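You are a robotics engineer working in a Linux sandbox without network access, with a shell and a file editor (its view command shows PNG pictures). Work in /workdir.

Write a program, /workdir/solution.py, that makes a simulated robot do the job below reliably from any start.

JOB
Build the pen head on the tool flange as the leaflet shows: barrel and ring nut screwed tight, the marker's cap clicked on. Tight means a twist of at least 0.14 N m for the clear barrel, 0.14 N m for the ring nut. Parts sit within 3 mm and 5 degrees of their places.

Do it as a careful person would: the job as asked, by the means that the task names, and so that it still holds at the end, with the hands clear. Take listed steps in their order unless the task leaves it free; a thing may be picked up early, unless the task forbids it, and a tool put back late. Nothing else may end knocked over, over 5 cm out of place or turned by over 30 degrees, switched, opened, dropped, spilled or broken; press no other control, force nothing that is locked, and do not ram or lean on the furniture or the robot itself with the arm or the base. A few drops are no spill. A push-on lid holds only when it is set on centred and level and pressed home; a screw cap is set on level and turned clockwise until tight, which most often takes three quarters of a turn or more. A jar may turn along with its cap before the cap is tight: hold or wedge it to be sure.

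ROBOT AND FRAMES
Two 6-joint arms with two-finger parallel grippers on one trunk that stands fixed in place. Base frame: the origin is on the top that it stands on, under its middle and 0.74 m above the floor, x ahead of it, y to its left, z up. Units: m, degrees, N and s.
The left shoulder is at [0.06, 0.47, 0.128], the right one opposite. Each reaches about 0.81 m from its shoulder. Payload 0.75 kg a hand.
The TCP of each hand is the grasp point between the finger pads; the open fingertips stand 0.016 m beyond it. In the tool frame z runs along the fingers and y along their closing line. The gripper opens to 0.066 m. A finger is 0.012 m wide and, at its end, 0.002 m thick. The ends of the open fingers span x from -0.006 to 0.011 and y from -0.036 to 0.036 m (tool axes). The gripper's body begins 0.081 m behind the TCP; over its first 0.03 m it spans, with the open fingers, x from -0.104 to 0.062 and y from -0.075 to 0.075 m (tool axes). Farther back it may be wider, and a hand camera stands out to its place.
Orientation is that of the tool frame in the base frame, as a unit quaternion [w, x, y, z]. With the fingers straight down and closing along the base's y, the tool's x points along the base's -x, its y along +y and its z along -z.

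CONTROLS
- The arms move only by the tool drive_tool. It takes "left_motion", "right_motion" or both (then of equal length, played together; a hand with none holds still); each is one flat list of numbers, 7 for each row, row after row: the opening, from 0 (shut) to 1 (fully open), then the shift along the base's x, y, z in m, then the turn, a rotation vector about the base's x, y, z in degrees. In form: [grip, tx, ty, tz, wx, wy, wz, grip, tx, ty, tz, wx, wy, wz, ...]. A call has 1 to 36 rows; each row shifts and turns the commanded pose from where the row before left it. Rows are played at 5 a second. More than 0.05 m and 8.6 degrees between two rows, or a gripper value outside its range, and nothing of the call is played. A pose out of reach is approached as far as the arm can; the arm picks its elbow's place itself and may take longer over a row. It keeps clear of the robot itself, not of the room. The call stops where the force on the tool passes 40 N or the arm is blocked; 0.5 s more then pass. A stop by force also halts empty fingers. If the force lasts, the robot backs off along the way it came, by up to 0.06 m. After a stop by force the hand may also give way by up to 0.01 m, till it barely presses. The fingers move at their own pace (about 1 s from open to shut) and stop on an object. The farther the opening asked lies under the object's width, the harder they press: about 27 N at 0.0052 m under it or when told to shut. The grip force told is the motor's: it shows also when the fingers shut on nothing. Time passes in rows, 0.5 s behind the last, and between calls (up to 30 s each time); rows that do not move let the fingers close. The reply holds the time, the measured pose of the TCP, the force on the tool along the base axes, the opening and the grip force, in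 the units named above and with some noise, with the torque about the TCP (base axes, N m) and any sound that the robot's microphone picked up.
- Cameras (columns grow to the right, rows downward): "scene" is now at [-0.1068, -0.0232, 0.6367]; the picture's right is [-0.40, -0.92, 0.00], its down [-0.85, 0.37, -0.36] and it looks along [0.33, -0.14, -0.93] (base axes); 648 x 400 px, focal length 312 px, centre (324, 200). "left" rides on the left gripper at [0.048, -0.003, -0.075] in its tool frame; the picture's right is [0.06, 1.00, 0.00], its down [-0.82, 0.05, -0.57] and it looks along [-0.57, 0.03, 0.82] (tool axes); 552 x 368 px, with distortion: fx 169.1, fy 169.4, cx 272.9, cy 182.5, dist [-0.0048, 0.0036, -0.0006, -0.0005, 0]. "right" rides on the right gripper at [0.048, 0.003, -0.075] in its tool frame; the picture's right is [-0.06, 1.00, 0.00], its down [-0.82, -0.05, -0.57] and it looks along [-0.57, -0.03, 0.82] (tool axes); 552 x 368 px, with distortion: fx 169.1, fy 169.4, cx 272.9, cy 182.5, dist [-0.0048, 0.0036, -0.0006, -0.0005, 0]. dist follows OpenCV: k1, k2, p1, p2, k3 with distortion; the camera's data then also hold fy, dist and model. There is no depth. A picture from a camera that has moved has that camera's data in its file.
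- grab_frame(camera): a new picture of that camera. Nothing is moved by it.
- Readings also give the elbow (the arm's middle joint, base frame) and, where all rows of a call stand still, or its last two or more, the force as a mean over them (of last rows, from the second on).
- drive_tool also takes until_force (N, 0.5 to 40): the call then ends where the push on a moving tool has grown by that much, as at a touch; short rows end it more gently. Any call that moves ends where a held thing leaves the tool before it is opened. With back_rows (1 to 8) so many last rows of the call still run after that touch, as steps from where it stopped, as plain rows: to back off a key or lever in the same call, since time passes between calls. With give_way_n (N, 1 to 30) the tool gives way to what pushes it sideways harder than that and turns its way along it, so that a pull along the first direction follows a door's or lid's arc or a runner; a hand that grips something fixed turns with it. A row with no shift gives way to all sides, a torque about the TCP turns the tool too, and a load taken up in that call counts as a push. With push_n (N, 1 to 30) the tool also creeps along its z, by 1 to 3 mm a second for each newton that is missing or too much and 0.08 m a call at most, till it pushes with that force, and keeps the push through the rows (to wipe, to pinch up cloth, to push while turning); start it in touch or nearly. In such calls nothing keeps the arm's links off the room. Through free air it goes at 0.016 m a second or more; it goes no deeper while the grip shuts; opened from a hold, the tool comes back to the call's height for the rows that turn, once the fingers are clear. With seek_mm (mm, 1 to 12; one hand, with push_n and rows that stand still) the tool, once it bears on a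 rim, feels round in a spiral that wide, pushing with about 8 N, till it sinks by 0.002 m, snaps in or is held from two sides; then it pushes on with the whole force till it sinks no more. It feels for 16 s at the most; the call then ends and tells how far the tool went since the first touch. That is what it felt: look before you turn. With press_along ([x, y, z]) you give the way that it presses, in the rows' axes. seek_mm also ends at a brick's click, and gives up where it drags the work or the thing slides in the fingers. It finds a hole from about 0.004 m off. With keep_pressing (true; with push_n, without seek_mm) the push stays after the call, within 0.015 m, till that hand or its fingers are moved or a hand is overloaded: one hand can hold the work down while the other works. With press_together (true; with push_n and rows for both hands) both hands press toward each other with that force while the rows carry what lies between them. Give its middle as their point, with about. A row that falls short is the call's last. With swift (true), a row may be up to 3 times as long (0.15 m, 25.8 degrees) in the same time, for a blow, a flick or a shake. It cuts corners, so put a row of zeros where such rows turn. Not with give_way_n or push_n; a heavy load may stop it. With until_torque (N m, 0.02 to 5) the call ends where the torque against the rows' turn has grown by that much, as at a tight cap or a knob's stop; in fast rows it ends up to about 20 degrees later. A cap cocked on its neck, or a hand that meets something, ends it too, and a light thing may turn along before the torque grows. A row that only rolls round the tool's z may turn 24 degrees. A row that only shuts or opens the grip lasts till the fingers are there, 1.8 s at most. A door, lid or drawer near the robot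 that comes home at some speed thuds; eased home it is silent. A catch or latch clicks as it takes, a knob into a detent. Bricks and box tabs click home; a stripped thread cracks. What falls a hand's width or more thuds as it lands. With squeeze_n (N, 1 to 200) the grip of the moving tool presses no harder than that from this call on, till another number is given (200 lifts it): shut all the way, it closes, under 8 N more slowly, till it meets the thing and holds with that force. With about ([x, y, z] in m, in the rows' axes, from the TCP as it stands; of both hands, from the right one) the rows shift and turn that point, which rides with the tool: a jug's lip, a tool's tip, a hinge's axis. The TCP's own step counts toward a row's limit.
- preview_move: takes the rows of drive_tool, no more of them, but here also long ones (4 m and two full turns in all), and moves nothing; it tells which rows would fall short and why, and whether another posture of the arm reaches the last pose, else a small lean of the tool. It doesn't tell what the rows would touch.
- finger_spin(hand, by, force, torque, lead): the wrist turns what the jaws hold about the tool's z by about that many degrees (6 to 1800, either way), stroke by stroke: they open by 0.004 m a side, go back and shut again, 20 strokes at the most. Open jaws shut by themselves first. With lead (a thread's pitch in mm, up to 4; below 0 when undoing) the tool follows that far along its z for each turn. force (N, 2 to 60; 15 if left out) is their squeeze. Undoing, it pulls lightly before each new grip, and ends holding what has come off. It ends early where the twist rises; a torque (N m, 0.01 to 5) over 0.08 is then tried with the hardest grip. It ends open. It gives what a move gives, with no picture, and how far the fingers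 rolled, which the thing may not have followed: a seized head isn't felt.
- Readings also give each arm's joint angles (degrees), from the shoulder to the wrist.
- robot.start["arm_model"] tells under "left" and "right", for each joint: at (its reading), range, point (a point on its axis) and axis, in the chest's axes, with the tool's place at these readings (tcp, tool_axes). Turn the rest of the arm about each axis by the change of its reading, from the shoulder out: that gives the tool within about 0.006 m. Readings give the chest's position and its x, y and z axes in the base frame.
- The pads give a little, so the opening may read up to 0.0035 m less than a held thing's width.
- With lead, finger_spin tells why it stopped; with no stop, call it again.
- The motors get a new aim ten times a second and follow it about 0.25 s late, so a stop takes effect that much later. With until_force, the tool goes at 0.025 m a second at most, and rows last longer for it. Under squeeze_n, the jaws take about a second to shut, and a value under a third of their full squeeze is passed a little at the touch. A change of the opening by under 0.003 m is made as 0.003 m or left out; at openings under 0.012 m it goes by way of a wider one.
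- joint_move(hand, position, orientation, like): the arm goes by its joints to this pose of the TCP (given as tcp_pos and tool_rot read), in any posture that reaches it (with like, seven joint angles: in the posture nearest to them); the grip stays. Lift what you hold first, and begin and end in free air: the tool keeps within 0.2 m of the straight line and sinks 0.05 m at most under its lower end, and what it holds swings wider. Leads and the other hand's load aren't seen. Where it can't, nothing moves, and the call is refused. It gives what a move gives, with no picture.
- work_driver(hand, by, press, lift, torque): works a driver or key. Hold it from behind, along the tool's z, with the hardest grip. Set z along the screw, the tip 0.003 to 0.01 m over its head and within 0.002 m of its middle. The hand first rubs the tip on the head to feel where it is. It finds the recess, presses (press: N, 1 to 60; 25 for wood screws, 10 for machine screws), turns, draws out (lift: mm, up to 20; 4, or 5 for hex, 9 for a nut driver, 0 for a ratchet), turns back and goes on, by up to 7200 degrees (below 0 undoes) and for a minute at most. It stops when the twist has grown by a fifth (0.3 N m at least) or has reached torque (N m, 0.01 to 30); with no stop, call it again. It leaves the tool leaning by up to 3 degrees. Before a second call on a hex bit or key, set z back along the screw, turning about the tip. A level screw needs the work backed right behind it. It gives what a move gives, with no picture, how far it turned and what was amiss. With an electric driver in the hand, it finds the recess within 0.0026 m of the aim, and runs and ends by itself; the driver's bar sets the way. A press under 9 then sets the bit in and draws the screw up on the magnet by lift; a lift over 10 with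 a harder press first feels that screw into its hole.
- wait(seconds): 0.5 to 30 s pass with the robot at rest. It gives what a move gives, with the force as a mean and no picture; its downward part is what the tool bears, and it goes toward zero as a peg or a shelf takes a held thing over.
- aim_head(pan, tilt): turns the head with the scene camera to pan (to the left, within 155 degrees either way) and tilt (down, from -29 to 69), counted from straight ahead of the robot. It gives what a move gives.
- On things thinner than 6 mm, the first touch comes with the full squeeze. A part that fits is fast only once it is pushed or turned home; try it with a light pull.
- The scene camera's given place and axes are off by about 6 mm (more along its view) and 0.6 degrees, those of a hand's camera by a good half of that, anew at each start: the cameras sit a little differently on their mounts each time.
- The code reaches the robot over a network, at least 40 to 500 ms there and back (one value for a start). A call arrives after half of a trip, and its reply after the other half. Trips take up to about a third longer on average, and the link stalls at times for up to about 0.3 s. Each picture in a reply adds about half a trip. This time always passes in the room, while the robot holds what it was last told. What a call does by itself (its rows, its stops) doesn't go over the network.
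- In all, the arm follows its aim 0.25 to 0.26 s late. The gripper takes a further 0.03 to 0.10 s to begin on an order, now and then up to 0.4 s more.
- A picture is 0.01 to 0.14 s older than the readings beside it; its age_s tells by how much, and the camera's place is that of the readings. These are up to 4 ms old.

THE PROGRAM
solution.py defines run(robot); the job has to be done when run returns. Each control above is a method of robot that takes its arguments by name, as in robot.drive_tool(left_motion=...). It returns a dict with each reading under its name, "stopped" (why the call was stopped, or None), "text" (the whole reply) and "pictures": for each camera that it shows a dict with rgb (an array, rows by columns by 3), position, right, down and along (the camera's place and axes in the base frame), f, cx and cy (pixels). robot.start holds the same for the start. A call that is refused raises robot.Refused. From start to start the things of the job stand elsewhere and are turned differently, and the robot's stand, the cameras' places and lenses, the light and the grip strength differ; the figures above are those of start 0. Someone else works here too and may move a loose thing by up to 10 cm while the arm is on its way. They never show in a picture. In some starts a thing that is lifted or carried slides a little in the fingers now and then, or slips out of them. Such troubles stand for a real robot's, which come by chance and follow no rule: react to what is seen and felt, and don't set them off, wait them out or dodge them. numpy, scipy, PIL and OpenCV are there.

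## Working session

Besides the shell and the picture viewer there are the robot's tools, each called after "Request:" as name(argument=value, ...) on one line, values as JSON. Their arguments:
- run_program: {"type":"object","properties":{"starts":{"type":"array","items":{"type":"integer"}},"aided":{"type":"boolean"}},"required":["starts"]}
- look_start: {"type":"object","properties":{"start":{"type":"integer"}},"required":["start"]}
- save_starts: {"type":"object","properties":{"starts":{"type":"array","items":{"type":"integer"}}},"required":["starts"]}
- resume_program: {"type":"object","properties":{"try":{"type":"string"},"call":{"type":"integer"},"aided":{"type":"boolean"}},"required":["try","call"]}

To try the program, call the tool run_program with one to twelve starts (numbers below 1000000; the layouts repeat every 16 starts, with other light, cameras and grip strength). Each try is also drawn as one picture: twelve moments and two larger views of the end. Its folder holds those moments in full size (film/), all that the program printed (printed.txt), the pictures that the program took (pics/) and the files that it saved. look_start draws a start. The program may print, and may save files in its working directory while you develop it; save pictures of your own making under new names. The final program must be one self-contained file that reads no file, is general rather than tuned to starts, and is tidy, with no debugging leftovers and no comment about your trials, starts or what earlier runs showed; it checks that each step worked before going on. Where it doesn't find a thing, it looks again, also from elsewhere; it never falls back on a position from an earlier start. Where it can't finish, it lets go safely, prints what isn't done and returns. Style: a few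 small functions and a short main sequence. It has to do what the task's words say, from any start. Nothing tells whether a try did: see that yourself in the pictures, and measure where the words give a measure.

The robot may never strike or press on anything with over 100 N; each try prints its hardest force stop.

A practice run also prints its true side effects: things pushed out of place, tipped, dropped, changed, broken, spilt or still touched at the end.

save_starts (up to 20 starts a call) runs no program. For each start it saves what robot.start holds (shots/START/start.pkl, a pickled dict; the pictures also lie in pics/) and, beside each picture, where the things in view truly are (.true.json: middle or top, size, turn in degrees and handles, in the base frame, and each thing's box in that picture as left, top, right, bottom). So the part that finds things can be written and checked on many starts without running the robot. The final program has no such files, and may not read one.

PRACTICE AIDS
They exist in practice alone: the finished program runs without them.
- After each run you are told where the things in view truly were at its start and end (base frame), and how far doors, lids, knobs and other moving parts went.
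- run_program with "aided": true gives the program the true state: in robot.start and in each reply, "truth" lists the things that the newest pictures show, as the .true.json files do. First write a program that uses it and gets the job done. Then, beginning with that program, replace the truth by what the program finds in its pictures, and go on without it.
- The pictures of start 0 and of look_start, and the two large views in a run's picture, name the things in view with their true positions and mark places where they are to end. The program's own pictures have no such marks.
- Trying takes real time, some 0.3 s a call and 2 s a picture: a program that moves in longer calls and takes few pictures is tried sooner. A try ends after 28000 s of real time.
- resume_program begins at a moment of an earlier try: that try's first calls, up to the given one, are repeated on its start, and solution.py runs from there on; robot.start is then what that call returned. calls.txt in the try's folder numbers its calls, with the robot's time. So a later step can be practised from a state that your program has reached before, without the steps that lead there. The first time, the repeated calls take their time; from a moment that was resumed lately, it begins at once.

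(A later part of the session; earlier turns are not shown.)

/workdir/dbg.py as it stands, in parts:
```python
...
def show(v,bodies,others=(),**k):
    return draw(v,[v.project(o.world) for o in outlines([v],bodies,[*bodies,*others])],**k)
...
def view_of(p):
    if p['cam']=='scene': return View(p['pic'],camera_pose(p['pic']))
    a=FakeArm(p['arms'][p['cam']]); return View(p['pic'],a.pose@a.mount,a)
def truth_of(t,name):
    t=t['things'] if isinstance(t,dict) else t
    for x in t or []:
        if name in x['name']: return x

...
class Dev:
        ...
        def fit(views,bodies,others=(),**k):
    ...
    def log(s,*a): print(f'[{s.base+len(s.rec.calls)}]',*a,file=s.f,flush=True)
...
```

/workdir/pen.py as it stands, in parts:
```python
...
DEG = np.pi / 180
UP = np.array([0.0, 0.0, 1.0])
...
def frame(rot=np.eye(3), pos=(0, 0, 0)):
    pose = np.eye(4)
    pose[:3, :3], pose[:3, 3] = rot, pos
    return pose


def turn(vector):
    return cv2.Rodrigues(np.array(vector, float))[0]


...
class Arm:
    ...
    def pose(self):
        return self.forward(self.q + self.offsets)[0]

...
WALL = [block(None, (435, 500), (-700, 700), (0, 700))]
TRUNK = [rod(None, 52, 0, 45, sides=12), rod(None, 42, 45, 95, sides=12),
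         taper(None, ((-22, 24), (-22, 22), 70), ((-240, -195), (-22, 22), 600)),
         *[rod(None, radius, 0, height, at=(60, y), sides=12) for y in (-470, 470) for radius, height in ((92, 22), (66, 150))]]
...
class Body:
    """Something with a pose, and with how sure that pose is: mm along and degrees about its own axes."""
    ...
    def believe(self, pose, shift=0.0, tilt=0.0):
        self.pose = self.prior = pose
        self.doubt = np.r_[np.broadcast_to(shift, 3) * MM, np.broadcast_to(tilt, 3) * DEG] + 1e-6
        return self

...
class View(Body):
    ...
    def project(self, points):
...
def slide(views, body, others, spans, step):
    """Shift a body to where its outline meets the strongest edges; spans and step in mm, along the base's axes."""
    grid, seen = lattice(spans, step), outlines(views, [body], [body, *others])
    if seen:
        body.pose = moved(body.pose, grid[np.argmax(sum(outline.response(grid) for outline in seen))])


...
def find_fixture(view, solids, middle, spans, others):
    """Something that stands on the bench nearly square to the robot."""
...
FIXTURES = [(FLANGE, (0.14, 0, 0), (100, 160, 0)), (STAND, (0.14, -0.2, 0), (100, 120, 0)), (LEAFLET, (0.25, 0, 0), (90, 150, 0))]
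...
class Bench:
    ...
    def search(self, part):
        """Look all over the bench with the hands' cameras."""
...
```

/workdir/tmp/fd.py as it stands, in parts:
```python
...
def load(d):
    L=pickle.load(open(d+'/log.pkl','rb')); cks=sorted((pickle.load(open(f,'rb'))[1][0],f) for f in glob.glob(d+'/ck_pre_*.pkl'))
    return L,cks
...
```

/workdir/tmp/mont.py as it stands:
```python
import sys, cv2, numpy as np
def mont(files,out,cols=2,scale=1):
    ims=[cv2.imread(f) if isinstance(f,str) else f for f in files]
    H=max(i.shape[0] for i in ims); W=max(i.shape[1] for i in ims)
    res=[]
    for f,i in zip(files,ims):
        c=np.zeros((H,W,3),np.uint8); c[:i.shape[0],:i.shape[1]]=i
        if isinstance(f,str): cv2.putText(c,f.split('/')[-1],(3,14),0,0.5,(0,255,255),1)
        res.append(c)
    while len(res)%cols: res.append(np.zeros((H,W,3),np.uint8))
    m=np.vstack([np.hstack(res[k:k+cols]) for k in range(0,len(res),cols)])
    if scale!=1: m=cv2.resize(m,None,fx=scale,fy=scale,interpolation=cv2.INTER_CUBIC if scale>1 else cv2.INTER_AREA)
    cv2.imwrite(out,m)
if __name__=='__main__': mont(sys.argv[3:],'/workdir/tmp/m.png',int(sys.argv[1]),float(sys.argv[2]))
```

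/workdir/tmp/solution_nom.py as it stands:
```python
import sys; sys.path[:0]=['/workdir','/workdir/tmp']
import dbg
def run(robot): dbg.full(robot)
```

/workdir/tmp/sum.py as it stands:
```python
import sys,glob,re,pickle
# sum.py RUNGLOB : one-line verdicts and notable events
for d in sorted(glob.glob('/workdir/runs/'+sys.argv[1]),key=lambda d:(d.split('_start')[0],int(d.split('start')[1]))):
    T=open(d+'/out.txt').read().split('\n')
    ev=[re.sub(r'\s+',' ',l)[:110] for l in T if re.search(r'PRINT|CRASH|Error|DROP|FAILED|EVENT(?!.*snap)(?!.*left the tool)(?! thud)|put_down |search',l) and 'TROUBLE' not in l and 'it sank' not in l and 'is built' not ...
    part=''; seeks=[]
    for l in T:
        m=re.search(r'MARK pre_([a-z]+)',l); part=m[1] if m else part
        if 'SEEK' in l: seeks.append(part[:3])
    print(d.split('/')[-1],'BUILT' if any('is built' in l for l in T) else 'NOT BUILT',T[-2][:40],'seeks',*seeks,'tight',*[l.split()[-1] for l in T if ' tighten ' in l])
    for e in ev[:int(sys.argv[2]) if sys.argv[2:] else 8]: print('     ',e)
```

View /workdir/tmp/m.png

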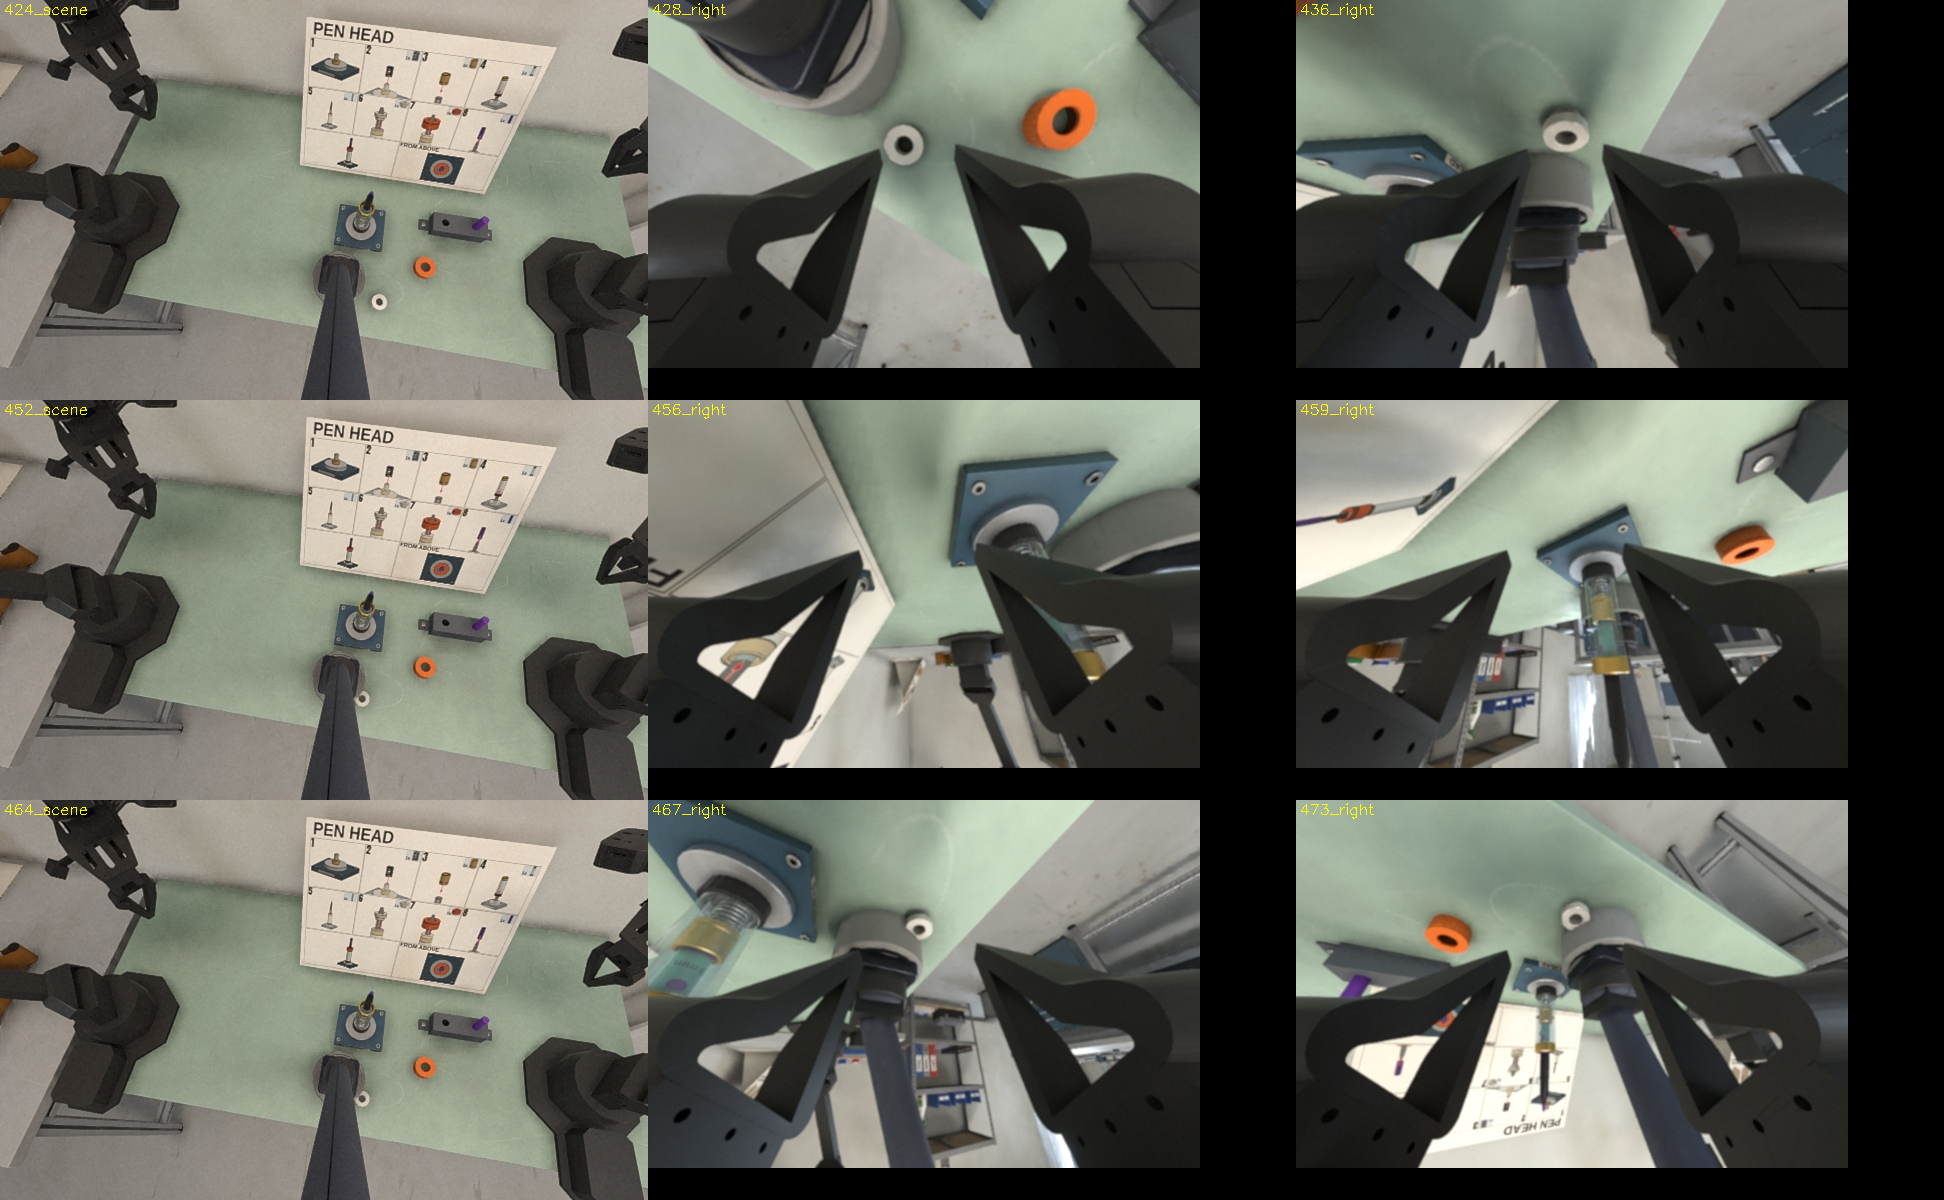

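```bash
cd /workdir; sed -n 150,220p dbg.py; cp tmp/solution_nom.py solution.py
```

```text
    pending=list(drops); rng=np.random.default_rng(int(os.getcwd().split('start')[-1].split('_')[0])+int(os.path.basename(os.getcwd())[:3])*1000)
    def drive(a,steps,**k):
        if a.load and a.load.name in pending and len(steps)>=5 and not k and np.abs(np.array(steps)[:,:3]).max()>0.01 and rng.random()<0.55:
            pending.remove(a.load.name); n=int(rng.integers(1,len(steps)-1)); drive0(a,steps[:n]); d.log('    DROP',a.load.name,hp(a.pose))
            a.grip=min(1,(a.width+0.02)/0.066); a.robot.drive_tool(**a.motion(np.zeros((2,6)))); a.grip=0
            return drive0(a,np.zeros((6,6)))
        r=drive0(a,steps,**k)
        if 'seek_mm' in k: d.log('    SEEK',d.rel(Body([],a.pose@a.hold)),r['stopped'] and r['stopped'][30:70])
        elif 'out of reach' in r['text']: d.log('    STALL',a.name,hp(a.pose))
        return r
    pen.Arm.drive=drive
    after(pen,'sight_flange',lambda r,c,v,f,s:'' if r else f'FAILED {f.support:.2f}')
    after(pen.Arm,'drive',lambda r,c,a,*x:f'{a.name} EVENT {heard(r)}' if heard(r).strip() and 'torque grew' not in heard(r) else '')
    after(pen.Bench,'find',lambda r,c,b,v,p:f'{p.name} {d.rel(p)}{d.true(p)}' if r else f'{p.name} NOT FOUND')
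    after(pen,'examine',lambda r,c,b,p:f'{p.name} n{c} {d.rel(p)} z{p.axis[2]:.2f}{d.true(p)}')
    after(pen,'identify',lambda r,c,*a:f'{r[0]:.2f}')
    add0=pen.add
    def add(b,p):
        d.mark('pre_'+p.name+('' if not os.path.exists(f'ck_pre_{p.name}.pkl') else f'_{d.base+len(d.rec.calls)}')); return add0(b,p)
    pen.add=add
    pen.print=lambda *a:(d.log('PRINT',*a),'Setback' in a[0] or print(*a))
    B=pen.Bench.__init__
    def init(s,r): B(s,r); d.bench=s; d.rec.arms=s.arms; d.start_truth=d.rec.start.get('truth')
    pen.Bench.__init__=init
    try:
        if resume:
            b=d.resume(*resume)
            if then: then(d,b)
            else:
                pen.build(b); pen.clear_hands(b)
        elif then: b=pen.Bench(d.rec); b.survey(); then(d,b)
        else: pen.run(d.rec)
        d.log('END',f'real {time.time()-t0:.0f}s cpu {time.process_time():.0f}s')
    except Exception: d.log('CRASH',traceback.format_exc())
    finally: d.rec.save(snaps=d.snaps,start_truth=d.start_truth)
```

Request:
run_program(starts=[603,606,601], aided=true)

```text
start 603: the program ran to its end; ended at 2067 s after 1153 calls; force stops 0; side effects: none; picture: runs/049_start603/film.png
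truly, at the start (base frame, m): long spring middle [0.023, 0.102, 0.012], turned 55.0 degrees; brass plunger middle [0.048, 0.261, 0.012], turned -1.0 degrees; purple ink marker middle [0.147, -0.2, 0.068], turned -90.0 degrees; guide bush middle [-0.028, -0.084, 0.008], turned -31.0 degrees; clear barrel middle [0.111, 0.109, 0.017], turned 160.0 degrees; ring nut middle [0.053, -0.167, 0.01], turned 40.0 degrees; purple marker cap middle [0.148, -0.26, 0.057], turned -90.0 degrees; leaflet middle [0.339, -0.085, 0.133], turned -91.0 degrees
truly, at the end (base frame, m): long spring middle [0.117, -0.029, 0.044], turned 4.0 degrees; brass plunger middle [0.117, -0.03, 0.068], turned 59.0 degrees; purple ink marker middle [0.117, -0.03, 0.126], turned -143.0 degrees; guide bush middle [-0.029, -0.059, 0.008], turned -16.0 degrees; clear barrel middle [0.117, -0.03, 0.072], turned -6.0 degrees; ring nut middle [0.053, -0.167, 0.01], turned 40.0 degrees; purple marker cap middle [0.148, -0.26, 0.057], turned -90.0 degrees; leaflet middle [0.339, -0.085, 0.133], turned -91.0 degrees
truly, parts that move: light switch rocker turns from -7 (shut) to 7 (open) degrees: 7 at the start, 7 to 7 on the way, 7 at the end
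Not fitted: bush, nut, cap

start 606: the program ran to its end; ended at 1806 s after 1105 calls; force stops 3, the hardest at 43 N; side effects: none; picture: runs/049_start606/film.png
truly, at the start (base frame, m): long spring middle [0.105, -0.066, 0.012], turned 74.0 degrees; brass plunger middle [0.002, 0.33, 0.012], turned -180.0 degrees; purple ink marker middle [0.147, -0.15, 0.068], turned -90.0 degrees; guide bush middle [-0.023, -0.243, 0.008], turned -23.0 degrees; clear barrel middle [0.095, 0.154, 0.017], turned 130.0 degrees; ring nut middle [0.278, -0.219, 0.01], turned 47.0 degrees; purple marker cap middle [0.148, -0.21, 0.057], turned -90.0 degrees
truly, at the end (base frame, m): long spring middle [0.117, 0.019, 0.044], turned -51.0 degrees; brass plunger middle [0.117, 0.021, 0.068], turned -157.0 degrees; purple ink marker middle [0.118, 0.021, 0.126], turned -163.0 degrees; guide bush middle [-0.055, -0.239, 0.008], turned -87.0 degrees; clear barrel middle [0.117, 0.02, 0.072], turned -165.0 degrees; ring nut middle [0.202, -0.189, 0.01], turned 49.0 degrees; purple marker cap middle [0.148, -0.21, 0.057], turned -85.0 degrees; leaflet middle [0.29, 0.067, 0.133], turned -90.0 degrees
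truly, parts that move: light switch rocker turns from -7 (shut) to 7 (open) degrees: 7 at the start, 7 to 7 on the way, 7 at the end
Not fitted: bush, nut, cap

start 601: the program ran to its end; ended at 1604 s after 1160 calls; force stops 0; side effects: none; picture: runs/049_start601/film.png
truly, at the start (base frame, m): long spring middle [0.135, 0.184, 0.012], turned -130.0 degrees; brass plunger middle [0.088, 0.107, 0.012], turned 111.0 degrees; purple ink marker middle [0.147, -0.2, 0.068], turned -90.0 degrees; guide bush middle [0.158, 0.081, 0.008], turned 36.0 degrees; clear barrel middle [0.088, -0.15, 0.017], turned -65.0 degrees; ring nut middle [0.108, -0.358, 0.01], turned 6.0 degrees; purple marker cap middle [0.148, -0.26, 0.057], turned -90.0 degrees
truly, at the end (base frame, m): long spring middle [0.117, -0.031, 0.044], turned -92.0 degrees; brass plunger middle [0.118, -0.03, 0.068], turned 164.0 degrees; purple ink marker middle [0.117, -0.03, 0.126], turned -129.0 degrees; clear barrel middle [0.117, -0.03, 0.072], turned 9.0 degrees; ring nut middle [0.117, -0.03, 0.125], turned -42.0 degrees; purple marker cap middle [0.119, -0.03, 0.179], turned -90.0 degrees; leaflet middle [0.348, -0.01, 0.133], turned -89.0 degrees; light switch rocker middle [0.435, -0.63, 0.403], turned to 7.0 degrees (shut -7.0, open 7.0)
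truly, parts that move: light switch rocker turns from -7 (shut) to 7 (open) degrees: 7 at the start, 7 to 7 on the way, 7 at the end
The pen head is built.
```

```bash
cd /workdir && cp old/solution_048.py solution.py; python tmp/sum.py '049*' 14; awk '/MARK pre_bush/{f=1} f' runs/049_start603/out.txt | head -60 | cut -c1-170
```

```text
049_start601 BUILT [1160] END real 891s cpu 180s seeks spr mar tight 0.45 0.36
      [40] PRINT Setback: the spring is no longer where it was seen.
      [700] PRINT Setback: no room to take the nut.
      [914] put_down right
049_start603 NOT BUILT [1153] END real 1305s cpu 580s seeks tight 0.40
      [425] PRINT Setback: the fingers missed the bush.
      [460] PRINT Setback: the fingers missed the bush.
      [493] PRINT Setback: the fingers missed the bush.
      [536] PRINT Setback: no room to take the bush.
      [548] PRINT Setback: the bush is not where it was seen.
      [561] PRINT Setback: the bush is not where it was seen.
      [636] PRINT Setback: the bush is not where it was seen.
      [650] PRINT Setback: the bush is not where it was seen.
      [664] PRINT Setback: no room to take the bush.
      [675] PRINT Setback: the bush is not where it was seen.
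      [686] PRINT Setback: the bush is not where it was seen.
      [689] search bush
      [706] PRINT Setback: the bush is no longer where it was seen.
      [712] search bush
049_start606 NOT BUILT [1105] END real 1150s cpu 493s seeks tight 0.37
      [314] PRINT Setback: the marker is not in its stand.
      [439] PRINT Setback: the bush slipped out of the fingers.
      [475] PRINT Setback: the fingers missed the bush.
      [509] PRINT Setback: the fingers missed the bush.
      [543] PRINT Setback: no room to take the bush.
      [558] PRINT Setback: no room to take the bush.
      [578] PRINT Setback: the bush is no longer where it was seen.
      [608] PRINT Setback: the fingers missed the bush.
      [627] PRINT Setback: the bush is no longer where it was seen.
      [665] drive right EVENT stopped in row 1 (right hand): the force on the tool passed its limit at 40 N (the rea
      [673] drive right EVENT stopped in row 1 (right hand): the force on the tool passed its limit at 43 N (the rea
      [679] drive right EVENT stopped in row 1 (right hand): the force on the tool passed its limit at 42 N (the rea
      [682] PRINT Setback: the fingers were stopped above the bush.
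      [697] PRINT Setback: the bush is not where it was seen.
[397] MARK pre_bush
[397] locate  bush
[398]     find nut [ -63.6 -139.6    0.1] ax[0. 0.] T[ -64.3 -137.    -0.1] t0
[398]     find bush [-145.6  -56.6    0.1] ax[0. 0.] T[-145.3  -54.    -0.1] t0
[398] pick  bush
[401]     begin take the bush: right n3 [-29. -91.  25.] yaw40 pitch-20
[402]   fit42 bush s1.00 [-144.3  -54.9    0.4] ax[0. 0.] T[-145.3  -54.    -0. ] t0
[406]     begin take the bush: right n4 [-22. -91.  27.] yaw270 pitch30
[409]     settle True n3 gap[0.  0.6 1.1] 0.7
[410]   fit43 bush s0.82 [-144.4  -58.5   -1.5] ax[-0. -0.] T[-145.3  -54.    -0. ] t0
[412]     begin take the bush: right n2 [-19. -92.  24.] yaw120 pitch-10
[414]     settle True n2 gap[-0.7  0.9  0.4] 0.7
[415]   fit44 bush s1.00 [-144.2  -54.    -0.7] ax[-0.  0.] T[-145.3  -54.    -0. ] t0
[417]     begin take the bush: right n2 [-22. -90.  25.] yaw270 pitch30
[418]     settle True n1 gap[ 0.3  0.8 -1.3] 0.4
[419]   fit45 bush s0.83 [-144.4  -56.7   -1. ] ax[-0. -0.] T[-145.3  -54.    -0. ] t0
[420]     settle True n1 gap[-0.5 -0.4  0.2] 0.3
[422]     glide True n2 gap[ 0.8  0.7 -0.8] f[-0.3, 0.6, 2.2]
[424]     settle True n2 gap[-0.5 -0.2  0.1] 0.4
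[425]   TROUBLE in pick : the fingers missed the bush
[425] PRINT Setback: the fingers missed the bush.
[425] back_off 
[430]     glide True n0 gap[0. 0. 0.] f[-0.1, 0.2, -0.1]
[430] MARK pre_bush_430
[430] locate  bush
[431]     find nut [ -63.6 -139.6    0.1] ax[0. 0.] T[ -64.3 -137.    -0.1] t0
[431]     find bush [-146.6  -41.6    0.1] ax[0. 0.] T[-145.3  -38.    -0.1] t0
[434]     begin look at the bush: right n3 [-33. -82.  67.] yaw210 pitch25
[440]     begin look at the bush: right n5 [  -0. -102.   98.] yaw300 pitch25
[443]     identify 1.19
[443]     examine bush n12 [-145.2  -38.9    0.1] ax[0. 0.] z1.00 T[-145.3  -38.    -0.1] t0
[443] pick  bush
[447]     begin take the bush: right n4 [-26. -78.  24.] yaw70 pitch-30
[448]   fit46 bush s1.00 [-145.   -39.5   -0. ] ax[0. 0.] T[-145.3  -38.    -0. ] t0
[450]     begin take the bush: right n2 [-26. -79.  24.] yaw70 pitch-30
[452]     settle True n2 gap[0.6 0.3 0.5] 0.2
[453]   fit47 bush s1.00 [-144.7  -38.8    0. ] ax[0. 0.] T[-145.3  -38.    -0. ] t0
[454]     settle True n1 gap[ 0.4  1.  -1.1] 0.3
[457]     glide True n3 gap[-1.1 -0.1  1.3] f[-0.3, 0.3, 1.9]
[459]     settle True n2 gap[ 0.1  0.1 -1.3] 0.6
[460]   TROUBLE in pick : the fingers missed the bush
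[460] PRINT Setback: the fingers missed the bush.
[460] back_off 
[466]     glide True n0 gap[0. 0. 0.] f[0.3, -0.2, -0.2]
[466] MARK pre_bush_466
[466] locate  bush
[467]     find nut [ -63.6 -139.6    0.1] ax[0. 0.] T[ -64.3 -137.    -0.1] t0
[467]     find bush [-149.6  -39.6    0.1] ax[0. 0.] T[-148.3  -36.    -0.1] t0
[470]     begin look at the bush: right n3 [  -3. -100.   98.] yaw300 pitch25
[476]     begin look at the bush: right n5 [-36. -80.  67.] yaw210 pitch25
[479]     identify 1.05
[479]     examine bush n12 [-148.2  -36.9    0.1] ax[0. 0.] z1.00 T[-148.3  -36.    -0.1] t0
[479] pick  bush
[482]     begin take the bush: right n3 [-32. -74.  24.] yaw50 pitch-30
[483]   fit48 bush s1.00 [-147.7  -37.8   -0.1] ax[0. 0.] T[-148.3  -36.    -0. ] t0
[485]     begin take the bush: right n2 [-32. -75.  24.] yaw50 pitch-30
[487]     settle True n2 gap[ 1.  -0.5 -0.3] 0.7
[488]   fit49 bush s1.00 [-147.5  -37.7   -0.1] ax[0. 0.] T[-148.3  -36.    -0. ] t0
[489]     settle True n1 gap[ 0.2  0.2 -0.2] 0.4
[491]     glide True n2 gap[-0.6 -0.9 -0.7] f[0.9, 0.6, 1.5]
```

```bash
cd /workdir && awk '/MARK pre_bush/{f=1} f' runs/049_start606/out.txt | grep -vE 'find nut|back_off|glide True n0|TROUBLE|MARK|locate|pick ' | head -95 | cut -c1-150
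```

```text
[418]     find bush [-142.4 -266.9    0.1] ax[0. 0.] T[-140.3 -263.    -0.1] t0
[421]     begin take the bush: right n3 [ -27. -247.   26.] yaw290 pitch-0
[422]   fit39 bush s0.86 [-141.5 -264.1   -0.9] ax[ 0. -0.] T[-140.3 -263.    -0. ] t0
[424]     begin take the bush: right n2 [ -26. -244.   25.] yaw290 pitch-0
[426]     settle True n2 gap[-0.8 -0.7  0.1] 0.2
[427]   fit40 bush s1.00 [-141.3 -264.1   -1.2] ax[-0. -0.] T[-140.3 -263.    -0. ] t0
[427]     settle True n0 gap[-0.6 -0.7 -2.1] 0.2
[430]     glide True n3 gap[ 1.   0.1 -0. ] f[0.0, -0.3, 2.6]
[431]     settle True n1 gap[ 0.7 -0.   0.2] 0.5
[432]     close_on right w0.0269 F29.7
[436]     glide True n4 gap[ 0.2 -0.3 -0.6] f[0.3, 0.6, -2.3] foot 44.4
[436] set_in  right
[439] PRINT Setback: the bush slipped out of the fingers.
[446]     glide True n5 gap[ 0.1 -0.1  1.5] f[0.4, -3.7, -2.0]
[449]     find bush [-161.3 -277.6   16.1] ax[ 0. -0.] T[-159.3 -275.    16. ] t180
[452]     begin look at the bush: right n3 [ -37. -266.   64.] yaw300 pitch25
[455]     begin look at the bush: right n2 [ -51. -268.   64.] yaw210 pitch25
[458]     identify 1.16
[458]     examine bush n9 [-159.5 -276.1   16.1] ax[ 0. -0.] z-1.00 T[-159.3 -275.    16. ] t180
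[462]     begin take the bush: right n4 [ -45. -267.   19.] yaw260 pitch40
[463]   fit41 bush s0.62 [-159.  -278.6   14.8] ax[ 0. -0.] T[-159.3 -275.    16. ] t180
[465]     begin take the bush: right n2 [ -44. -270.   19.] yaw260 pitch40
[467]     settle True n2 gap[0.3 0.6 0.6] 0.5
[468]   fit42 bush s0.60 [-158.6 -277.    14. ] ax[ 0. -0.] T[-159.3 -275.    16. ] t180
[469]     settle True n1 gap[-1.2 -0.8  0.4] 0.2
[473]     glide True n4 gap[-1.7  1.2  1. ] f[1.8, -1.9, 0.6]
[474]     settle True n1 gap[ 0.5 -0.1 -0.1] 0.6
[475] PRINT Setback: the fingers missed the bush.
[481]     find bush [-161.3 -265.4   16.1] ax[ 0. -0.] T[-158.3 -262.    16. ] t180
[484]     begin look at the bush: right n3 [ -37. -253.   64.] yaw300 pitch25
[489]     begin look at the bush: right n4 [ -51. -256.   64.] yaw210 pitch25
[492]     identify 1.11
[492]     examine bush n11 [-159.8 -262.2   -3.8] ax[4.1 0.1] z1.00 T[-158.9 -262.    -0. ] t180
[495]     begin take the bush: right n3 [ -43. -242.   22.] yaw290 pitch-0
[496]   fit43 bush s0.49 [-160.3 -262.4   -4.1] ax[4.1 0.1] T[-158.9 -262.    -0. ] t180
[498]     begin take the bush: right n2 [ -44. -243.   21.] yaw290 pitch-0
[500]     settle True n2 gap[ 0.6 -0.5  0.8] 0.2
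[501]   fit44 bush s0.52 [-160.3 -262.6   -3.9] ax[4.1 0.2] T[-158.9 -262.    -0. ] t180
[501]     settle True n0 gap[ 0.6 -0.7 -1. ] 0.2
[504]     glide True n3 gap[-0.3  1.   0.6] f[-0.2, 0.1, 1.4]
[508]     settle True n4 gap[-0.6 -0.3  0.1] 0.3
[509] PRINT Setback: the fingers missed the bush.
[527]     glide True n16 gap[ 0.8 -0.5  1. ] f[-1.2, 1.7, -0.7]
[530]     find bush [  30.2 -268.5   16.1] ax[ 0. -0.] T[-159.3 -262.    16. ] t180
[533]     begin look at the bush: right n3 [ 145. -261.   64.] yaw240 pitch25
[536]     begin look at the bush: right n2 [ 157. -252.   64.] yaw330 pitch25
[539]     identify 0.54
[539]     examine bush n9 [  30.  -233.5   33.9] ax[-51.3   0.9] z-0.45 T[-152.1 -262.1   11.6] t180
[542]     begin take the bush: right n3 [ 139. -219.   44.] yaw269 pitch20
[543]   fit45 bush s0.21 [  27.8 -232.1   31.8] ax[-53.5   2.5] T[-151.8 -262.4   10.9] t180
[543] PRINT Setback: no room to take the bush.
[549]     find bush [  30.2 -268.5   16.1] ax[ 0. -0.] T[-159.3 -262.    16. ] t180
[552]     begin look at the bush: right n3 [ 145. -261.   64.] yaw240 pitch25
[555]     begin look at the bush: right n2 [ 157. -252.   64.] yaw330 pitch25
[558]     identify 0.48
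[558]     examine bush n9 [  13.9 -227.5   14.5] ax[ 14.8 -55.3] z0.00 T[-161.4 -254.2    8. ] t180
[558] PRINT Setback: no room to take the bush.
[561]     find bush [  30.2 -268.5   16.1] ax[ 0. -0.] T[-159.3 -262.    16. ] t180
[563]     begin look at the bush: right n2 [ 145. -261.   64.] yaw240 pitch25
[566]     begin look at the bush: right n2 [ 157. -252.   64.] yaw330 pitch25
[569]     identify 0.42
[569]     examine bush n8 [  14.1 -254.5   27.3] ax[-6.4 56.1] z0.17 T[-158.4 -269.9    6.7] t180
[572]     begin take the bush: right n3 [ 129. -220.   38.] yaw277 pitch-20
[573]   fit46 bush s0.31 [  20.7 -254.1   27. ] ax[ 0.3 56.6] T[-159.3 -269.9    6.7] t180
[575]     begin take the bush: right n2 [ 137. -216.   39.] yaw270 pitch-30
[577]     settle True n2 gap[-0.3  1.1  0.1] 0.6
[578] PRINT Setback: the bush is no longer where it was seen.
[584]     find bush [-161.3 -265.4   16.1] ax[ 0. -0.] T[-159.3 -262.    16. ] t180
[587]     begin look at the bush: right n3 [ -37. -253.   64.] yaw300 pitch25
[590]     begin look at the bush: right n2 [ -51. -256.   64.] yaw210 pitch25
[593]     identify 1.05
[593]     examine bush n9 [-158.7 -262.9   16.1] ax[ 0. -0.] z-1.00 T[-159.3 -262.    16. ] t180
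[596]     begin take the bush: right n3 [ -34. -250.   19.] yaw330 pitch40
[597]   fit47 bush s0.63 [-157.2 -264.3   15.1] ax[0. 0.] T[-159.3 -262.    16. ] t180
[599]     begin take the bush: right n2 [ -33. -251.   19.] yaw330 pitch40
[601]     settle True n2 gap[0.5 0.7 0.5] 0.2
[602]   fit48 bush s0.54 [-158.4 -263.8   14.4] ax[0. 0.] T[-159.3 -262.    16. ] t180
[603]     settle True n1 gap[-0.   0.2 -0.2] 0.8
[607]     glide True n4 gap[-0.1 -0.6  0. ] f[-1.0, -0.6, 1.3]
[607]     settle True n0 gap[-0.1 -0.6  0. ] 0.2
[608] PRINT Setback: the fingers missed the bush.
[614]     find bush [  30.2 -268.5   16.1] ax[ 0. -0.] T[-172.3 -258.    16. ] t180
[617]     begin look at the bush: right n3 [ 145. -261.   64.] yaw240 pitch25
[620]     begin look at the bush: right n2 [ 157. -252.   64.] yaw330 pitch25
[623]     identify 0.49
[623]     examine bush n9 [  17.  -250.8   26.7] ax[-2.7 39.9] z0.72 T[-171.9 -263.6    2.2] t180
[626]     begin take the bush: right n3 [ 133. -221.   44.] yaw274 pitch-10
[627] PRINT Setback: the bush is no longer where it was seen.
[639]     glide True n11 gap[-1.2 -1.   0.7] f[1.1, -0.5, -2.2]
[643]     find bush [  30.2 -268.5   16.1] ax[ 0. -0.] T[-172.3 -258.    16. ] t180
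[646]     begin look at the bush: right n3 [ 145. -261.   64.] yaw240 pitch25
[649]     begin look at the bush: right n2 [ 157. -252.   64.] yaw330 pitch25
[652]     identify 0.31
[652]     examine bush n9 [  32.5 -255.9   38.4] ax[-35.6   7.1] z0.77 T[-167.3 -259.     1.8] t180
[655]     begin take the bush: right n3 [ 133. -235.   52.] yaw349 pitch-40
```

```bash
cd /workdir && python - <<'E'
import glob,re,collections
# outcome of picks by part and pitch
R=collections.defaultdict(lambda:[0,0])
for f in sorted(glob.glob('runs/0[3-4]*/out.txt')):
    last=None
    for l in open(f):
        m=re.search(r'begin take the (\w+): (\w+) n\d+ \[(.*?)\] yaw(-?\d+) pitch(-?\d+)',l)
        if m: last=(m[1],int(m[5]),float(m[3].split()[-1]))
        if last and 'close_on' in l and 'TROUBLE' not in l: R[last[:2]][0]+=1; last=None
        if last and 'TROUBLE in pick : the fingers missed' in l: R[last[:2]][1]+=1; last=None
for p in 'spring plunger barrel marker bush nut cap'.split():
    print(p,{k[1]:v for k,v in sorted(R.items()) if k[0]==p})
E
```

```text
spring {-40: [1, 0], -30: [2, 0], -10: [7, 0], 0: [73, 1], 10: [10, 0], 40: [5, 0], 50: [1, 0]}
plunger {-40: [4, 0], -20: [2, 0], -10: [2, 0], 0: [101, 0], 10: [12, 0], 20: [2, 0], 30: [6, 0], 40: [18, 0], 50: [1, 0]}
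barrel {-10: [2, 0], 0: [77, 0], 10: [6, 0]}
marker {-10: [3, 0], 0: [72, 3], 10: [1, 1]}
bush {-30: [0, 2], -10: [4, 0], 0: [53, 18], 10: [19, 0], 20: [1, 1], 30: [2, 1], 40: [67, 3], 50: [2, 0]}
nut {-40: [28, 0], -30: [2, 0], -20: [5, 0], -10: [8, 0], 0: [35, 0], 10: [18, 0], 40: [8, 0], 50: [23, 0]}
cap {-30: [1, 0], -20: [1, 0], 0: [58, 0], 40: [6, 0], 50: [6, 0]}
```

```bash
cd /workdir && cat > tmp/stand.py <<'E'
import sys; sys.path[:0]=['/workdir']
from dbg import *
for d in sorted(glob.glob('runs/04[2-9]*')):
    try: b,(base,T)=pickle.load(open(d+'/ck_pre_spring.pkl','rb'))
    except Exception as e: continue
    m=truth_of(T,'ink'); c=truth_of(T,'cap')
    fl=np.array([0.1173,m['centre'][1]+0.17,0]); st=b.fixtures[2]
    e=(st.place-b.flange.place-((np.array(m['centre'])+c['centre'])/2-fl))[:2]*1000
    if np.abs(e).max()>3 or st.support<0.6: print(d,e.round(1),'yaw',np.degrees(np.arctan2(st.pose[1,0],st.pose[0,0])).round(1),'sup',round(st.support,2),round(b.fixtures[3].support,2))
E
python tmp/stand.py; ls runs | grep -c '^04[2-9]'
python - <<'E'
import glob,re,collections,numpy as np
# identify scores: true vs false
R=collections.defaultdict(list)
for f in sorted(glob.glob('/workdir/runs/0[3-4]*/out.txt')):
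    s=None
    for l in open(f):
        m=re.search(r'identify (-?[\d.]+)',l)
        if m: s=float(m[1])
        m=re.search(r'examine (\w+) n\d+ \[(.*?)\] .* T\[(.*?)\]',l)
        if m and s is not None:
            e=np.linalg.norm(np.array(m[2].split(),float)[:2]-np.array(m[3].split(),float)[:2]); R[m[1],e<25].append(s); s=None
for k,v in sorted(R.items()): print(k,len(v),np.percentile(v,[0,5,10,25,50,100]).round(2))
E
```

```text
runs/042_start215 [-2.5 -0.5] yaw -1.0 sup 0.58 1.0
runs/045_start225 [-1.2  0.2] yaw -0.3 sup 0.53 1.0
runs/045_start228 [ 1.1 -0.5] yaw 0.3 sup 0.57 1.0
runs/045_start229 [ 0.3 -0.1] yaw -0.1 sup 0.59 1.0
runs/046_start414 [-2.3 -1.5] yaw -0.7 sup 0.57 0.99
runs/046_start419 [ 2.2 -0. ] yaw 0.5 sup 0.57 1.0
runs/046_start423 [-1.9 -0.6] yaw -0.8 sup 0.59 0.99
runs/047_start501 [ 0.2 -1. ] yaw 0.2 sup 0.6 1.0
runs/049_start606 [ 2.4 23.8] yaw -7.0 sup 0.37 1.0
55
('barrel', np.False_) 14 [0.31 0.32 0.32 0.34 0.36 0.48]
('barrel', np.True_) 38 [0.3  0.31 0.43 0.64 0.84 1.54]
('bush', np.False_) 46 [0.3  0.31 0.32 0.39 0.42 0.57]
('bush', np.True_) 127 [0.61 1.01 1.09 1.18 1.24 1.31]
('cap', np.True_) 42 [0.69 0.72 0.83 0.99 1.02 1.2 ]
('marker', np.False_) 5 [0.73 0.75 0.77 0.83 0.96 0.97]
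('marker', np.True_) 43 [0.37 0.44 0.51 0.9  1.02 1.43]
('nut', np.True_) 80 [0.43 0.58 0.61 0.63 1.07 1.52]
('plunger', np.False_) 6 [0.33 0.46 0.58 0.91 1.13 1.42]
('plunger', np.True_) 77 [0.76 0.83 0.84 0.95 1.35 1.57]
('spring', np.False_) 7 [0.32 0.33 0.33 0.38 0.42 0.45]
('spring', np.True_) 38 [0.44 0.47 0.48 0.57 0.79 0.96]
```

```bash
cd /workdir && cat > tmp/st2.py <<'E'
import sys; sys.path[:0]=['/workdir']
from dbg import *
run=last(sys.argv[1]); L=pickle.load(open(run+'/log.pkl','rb')); b,(base,T)=pickle.load(open(run+'/ck_pre_spring.pkl','rb'))
p=next(p for p in L['pics'] if p['cam']=='scene'); v=view_of(p); fx=[Body(TRUNK+WALL,frame())]
fl=find_fixture(v,*FIXTURES[0],fx); solids,middle,spans=FIXTURES[1]; ims=[]
for yaw in (0,-4,4):
    body=Body(solids,frame(turn(UP*yaw*DEG),middle)); slide([v],body,[fl]+fx,spans,3); a=body.place
    fit([v],[body.believe(body.pose,(10,10,0),(0,0,5))],[fl]+fx); print(yaw,a*1000,body.place*1000,body.support)
    ims.append(show(v,[body],[fl]+fx,box=(*v.project(np.array([0.147,-0.18,0.02])),60),size=480))
print(fl.place*1000); cv2.imwrite('tmp/m.png',np.hstack(ims))
E
python tmp/st2.py '049_start606'
```

```text
0 [ 158. -149.    0.] [ 160.66 -150.89   -0.  ] 0.37803444
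-4 [ 161. -149.    0.] [ 161.62 -146.62   -0.  ] 0.3893086
4 [ 155. -149.    0.] [ 158.79 -151.15   -0.  ] 0.3989628
[129.14  24.1   -0.  ]
```

View /workdir/tmp/m.png

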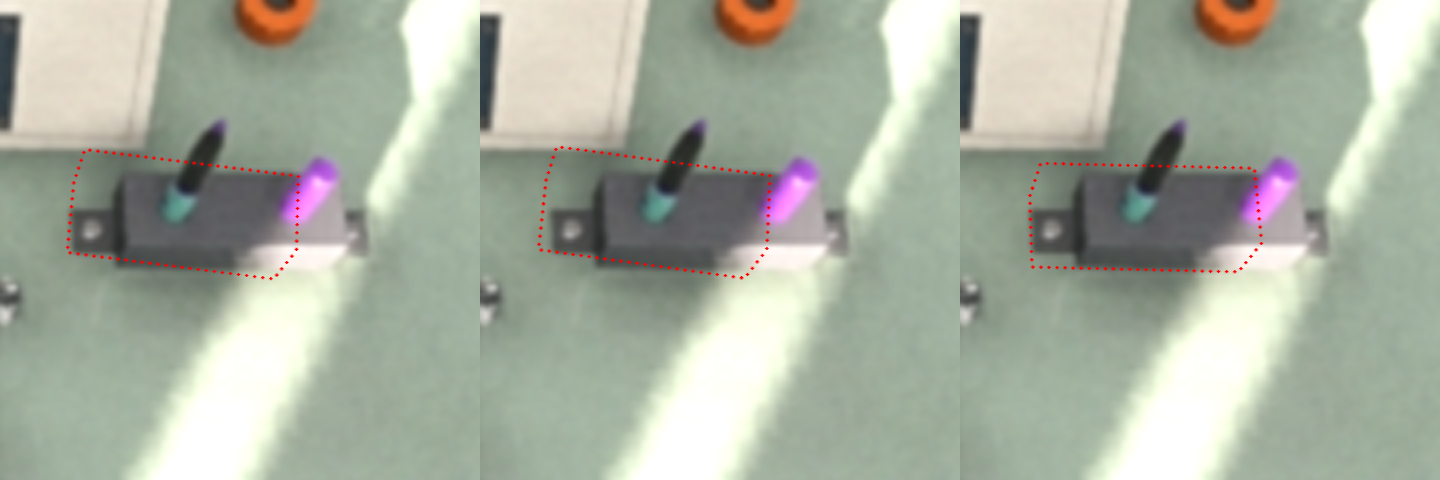

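```bash
cd /workdir && awk '/MARK pre_nut/{f=1} /MARK pre_cap/{f=0} f' runs/049_start601/out.txt | grep -E 'begin|PRINT|close_on|examine|fit.* nut|STALL' | head -24 | cut -c1-150; ls shots | tr '\n' ' '; ls tmp/*.py | tr '\n' ' '
```

```text
[700] PRINT Setback: no room to take the nut.
[717]     begin look at the nut: right n14 [ 157. -361.  105.] yaw0 pitch25
[727]     begin look at the nut: right n9 [  95. -327.  105.] yaw120 pitch25
[730]     examine nut n27 [  -9.  -330.2    0.1] ax[0. 0.] z1.00 T[  -9.3 -328.    -0.1] t0
[814]     begin take the nut: right n84 [ 116. -351.   25.] yaw260 pitch-20
[815]   fit60 nut s0.71 [  -9.2 -328.9   -1. ] ax[0. 0.] T[  -9.3 -328.    -0. ] t0
[901]     begin take the nut: right n86 [ 116. -349.   24.] yaw260 pitch-20
[904]   fit61 nut s0.69 [  -9.5 -329.    -1. ] ax[-0.  0.] T[  -9.3 -328.    -0. ] t0
[910]     close_on right w0.0388 F22.3
[916]     begin put the nut down: right n2 [  60. -233.   28.] yaw270 pitch-19
[937]     begin look at the nut: right n3 [  62. -259.   74.] yaw270 pitch25
[940]     begin look at the nut: right n2 [  76. -243.   74.] yaw0 pitch25
[943]     examine nut n9 [ -63.7 -211.3    1.1] ax[-0.5 -8.4] z0.99 T[ -64.2 -211.5    0.1] t0
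[946]     begin take the nut: right n3 [  60. -242.   26.] yaw270 pitch10
[947]   fit62 nut s0.73 [ -63.9 -211.4   -0.9] ax[-0.5 -8.3] T[ -64.2 -211.5    0.1] t0
[949]     begin take the nut: right n2 [  60. -242.   24.] yaw260 pitch10
[951]   fit63 nut s0.77 [ -64.3 -211.    -1.3] ax[-0.5 -8.3] T[ -64.2 -211.5    0.1] t0
[959]     close_on right w0.0391 F21.7
[968]     begin set the nut in: right n5 [125. -27. 141.] yaw210 pitch2
[971]     begin watch: left n3 [124.  62. 295.] yaw90 pitch35
[973]   fit64 nut s0.70 [ -0.4   3.6 198.3] ax[-0.1  0.5] T[ -0.3   4.9 200. ] t9 flange s0.99
[973]   fit65 nut s0.82 [ -0.7   3.3 198.4] ax[3.1 2.4] T[ -0.8   4.6 200. ] t9 flange s0.99
[984]   fit66 nut s0.69 [  1.   -0.9 194.4] ax[ 0.2 -0.1] T[  1.7   0.  197. ] t9 flange s0.99
[984]   fit67 nut s0.80 [  0.7  -1.3 194.6] ax[3. 2.] T[  1.2  -0.3 197. ] t9 flange s0.99
0 1 10 100 101 102 103 104 105 106 107 108 109 11 110 111 112 113 114 115 12 13 14 15 2 26 3 4 42 5 58 6 7 74 8 9 tmp/ba.py tmp/collect.py tmp/crop.py tmp/ds.py tmp/e1.py tmp/e2.py tmp/e3.py tmp/e4.py tmp/ed.py tmp/ev.py tmp/evs.py tmp/ex.py tmp/ex2.py tmp/f2.py tmp/fd.py tmp/g1.py tmp/h1.py tmp/hm.py tmp/hp.py tmp/hs.py tmp/id.py tmp/lp.py tmp/mk.py tmp/mkset.py tmp/mont.py tmp/ov.py tmp/ovs.py tmp/pfit.py tmp/pics.py tmp/rect.py tmp/rf.py tmp/slips.py tmp/solution_dev.py tmp/solution_nom.py tmp/solution_paths.py tmp/solution_res.py tmp/spr.py tmp/st.py tmp/st2.py tmp/stand.py tmp/sum.py tmp/sup.py tmp/sv.py tmp/t1.py tmp/t10.py tmp/t11.py tmp/t12.py tmp/t13.py tmp/t14.py tmp/t15.py tmp/t16.py tmp/t17.py tmp/t2.py tmp/t3.py tmp/t4.py tmp/t5.py tmp/t6.py tmp/t7.py tmp/t8.py tmp/t9.py tmp/t_f1.py tmp/x_seek.py 
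```

Request:
save_starts(starts=[1000,1001,1002,1003,1004,1005,1006,1007,1008,1009,1010,1011,1012,1013,1014,1015,1016,1017,1018,1019])

```text
shots/1000: start.pkl, pics/000_scene.true.json, pics/000_right.true.json, pics/000_left.true.json
shots/1001: start.pkl, pics/000_scene.true.json, pics/000_right.true.json, pics/000_left.true.json
shots/1002: start.pkl, pics/000_scene.true.json, pics/000_right.true.json, pics/000_left.true.json
shots/1003: start.pkl, pics/000_scene.true.json, pics/000_right.true.json, pics/000_left.true.json
shots/1004: start.pkl, pics/000_scene.true.json, pics/000_right.true.json, pics/000_left.true.json
shots/1005: start.pkl, pics/000_scene.true.json, pics/000_right.true.json, pics/000_left.true.json
shots/1006: start.pkl, pics/000_scene.true.json, pics/000_right.true.json, pics/000_left.true.json
shots/1007: start.pkl, pics/000_scene.true.json, pics/000_right.true.json, pics/000_left.true.json
shots/1008: start.pkl, pics/000_scene.true.json, pics/000_right.true.json, pics/000_left.true.json
shots/1009: start.pkl, pics/000_scene.true.json, pics/000_right.true.json, pics/000_left.true.json
shots/1010: start.pkl, pics/000_scene.true.json, pics/000_right.true.json, pics/000_left.true.json
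shots/1011: start.pkl, pics/000_scene.true.json, pics/000_right.true.json, pics/000_left.true.json
shots/1012: start.pkl, pics/000_scene.true.json, pics/000_right.true.json, pics/000_left.true.json
shots/1013: start.pkl, pics/000_scene.true.json, pics/000_right.true.json, pics/000_left.true.json
shots/1014: start.pkl, pics/000_scene.true.json, pics/000_right.true.json, pics/000_left.true.json
shots/1015: start.pkl, pics/000_scene.true.json, pics/000_right.true.json, pics/000_left.true.json
shots/1016: start.pkl, pics/000_scene.true.json, pics/000_right.true.json, pics/000_left.true.json
shots/1017: start.pkl, pics/000_scene.true.json, pics/000_right.true.json, pics/000_left.true.json
shots/1018: start.pkl, pics/000_scene.true.json, pics/000_right.true.json, pics/000_left.true.json
shots/1019: start.pkl, pics/000_scene.true.json, pics/000_right.true.json, pics/000_left.true.json
```

```bash
cd /workdir && for d in runs/0[3-4]*; do n=${d##*start}; if [ $((n%16)) -eq 9 ] && [ -f $d/out.txt ]; then echo $d; awk '/MARK pre_nut/{f=1} /MARK pre_cap/{f=0} f' $d/out.txt | grep -E 'MARK pre_nut|find nut|begin take|PRINT' | head -4 | cut -c1-120; fi; done; cat tmp/solution_res.py; cat tmp/ed.py; cat tmp/sv.py | head -40
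```

```text
runs/039_start105
[481] MARK pre_nut
[482]     find nut [ -10.8 -332.1    0.1] ax[0. 0.] T[  -9.3 -328.    -0.1] t0
[590]     begin take the nut: right n108 [ 115. -350.   25.] yaw270 pitch-30
[680]     begin take the nut: right n89 [ 116. -348.   26.] yaw260 pitch-20
runs/040_start201
[652] MARK pre_nut
[653]     find nut [  -8.3 -330.2    0.1] ax[0. 0.] T[  -9.3 -328.    -0.1] t0
[794]     begin take the nut: right n141 [ 118. -348.   25.] yaw270 pitch-30
[908]     begin take the nut: right n113 [ 118. -348.   25.] yaw260 pitch-20
runs/042_start217
[736] MARK pre_nut
[737]     find nut [  -8.7 -332.4    0.1] ax[0. 0.] T[  -9.3 -328.    -0.1] t0
[863]     begin take the nut: right n126 [ 117. -350.   25.] yaw270 pitch-30
[968]     begin take the nut: right n104 [ 117. -348.   24.] yaw260 pitch-20
runs/049_start601
[539] MARK pre_nut
[540]     find nut [  -8.2 -334.     0.1] ax[0. 0.] T[  -9.3 -328.    -0.1] t0
[700] PRINT Setback: no room to take the nut.
[702] MARK pre_nut_702
import sys,os; sys.path[:0]=['/workdir','/workdir/tmp']
import dbg
R={'219':('042_start219','pre_barrel_176'),'221':('042_start221','pre_barrel_481')}
def run(robot): dbg.full(robot, resume=R[os.getcwd().split('start')[-1].split('_')[0]])
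def sub(f,a,b):
    f='/workdir/'+f; s=open(f).read(); assert s.count(a)==1,(f,a,s.count(a)); open(f,'w').write(s.replace(a,b))
def between(f,a,b,new):
    f='/workdir/'+f; s=open(f).read(); i=s.index(a); j=s.index(b,i) if b else len(s); open(f,'w').write(s[:i]+new+s[j:])
import sys; sys.path.insert(0,'/workdir')
from dbg import *
from rf import cls,tilt
def samples(*names):
    for f in sorted(glob.glob('/workdir/runs/*/samples.pkl')):
        for e in pickle.load(open(f,'rb')):
            if not names or e['name'] in names:
                P={p.name:p for p in pen.make_parts()}; part=P[e['name']]; part.pose=e['guess']; e['id']=f.split('/')[3].replace('_start','_')
                s=e['scene']; e['sv']=View(s['pic'],camera_pose(s['pic'])@e['mount'])
                yield e,part,[Body(P[s].solids if isinstance(s,str) else s,q) for s,q in e['others']],[view_of(v) for v in e['views'].values()]
if __name__=='__main__':
    ims=[]
    for e,part,others,views in samples(*sys.argv[1:]):
        for v in [e['sv'],*views]:
            px=v.project(e['centre']); h=(part.length/2+0.016)*v.focal[0]/np.linalg.norm(e['centre']-v.place)
            ims.append(draw(v,[],box=(*px,h),size=106,text=f"{e['id'][4:]} t{e['tilt']}" if v is e['sv'] else ''))
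    mont(ims,'/workdir/tmp/m.png',12)
```

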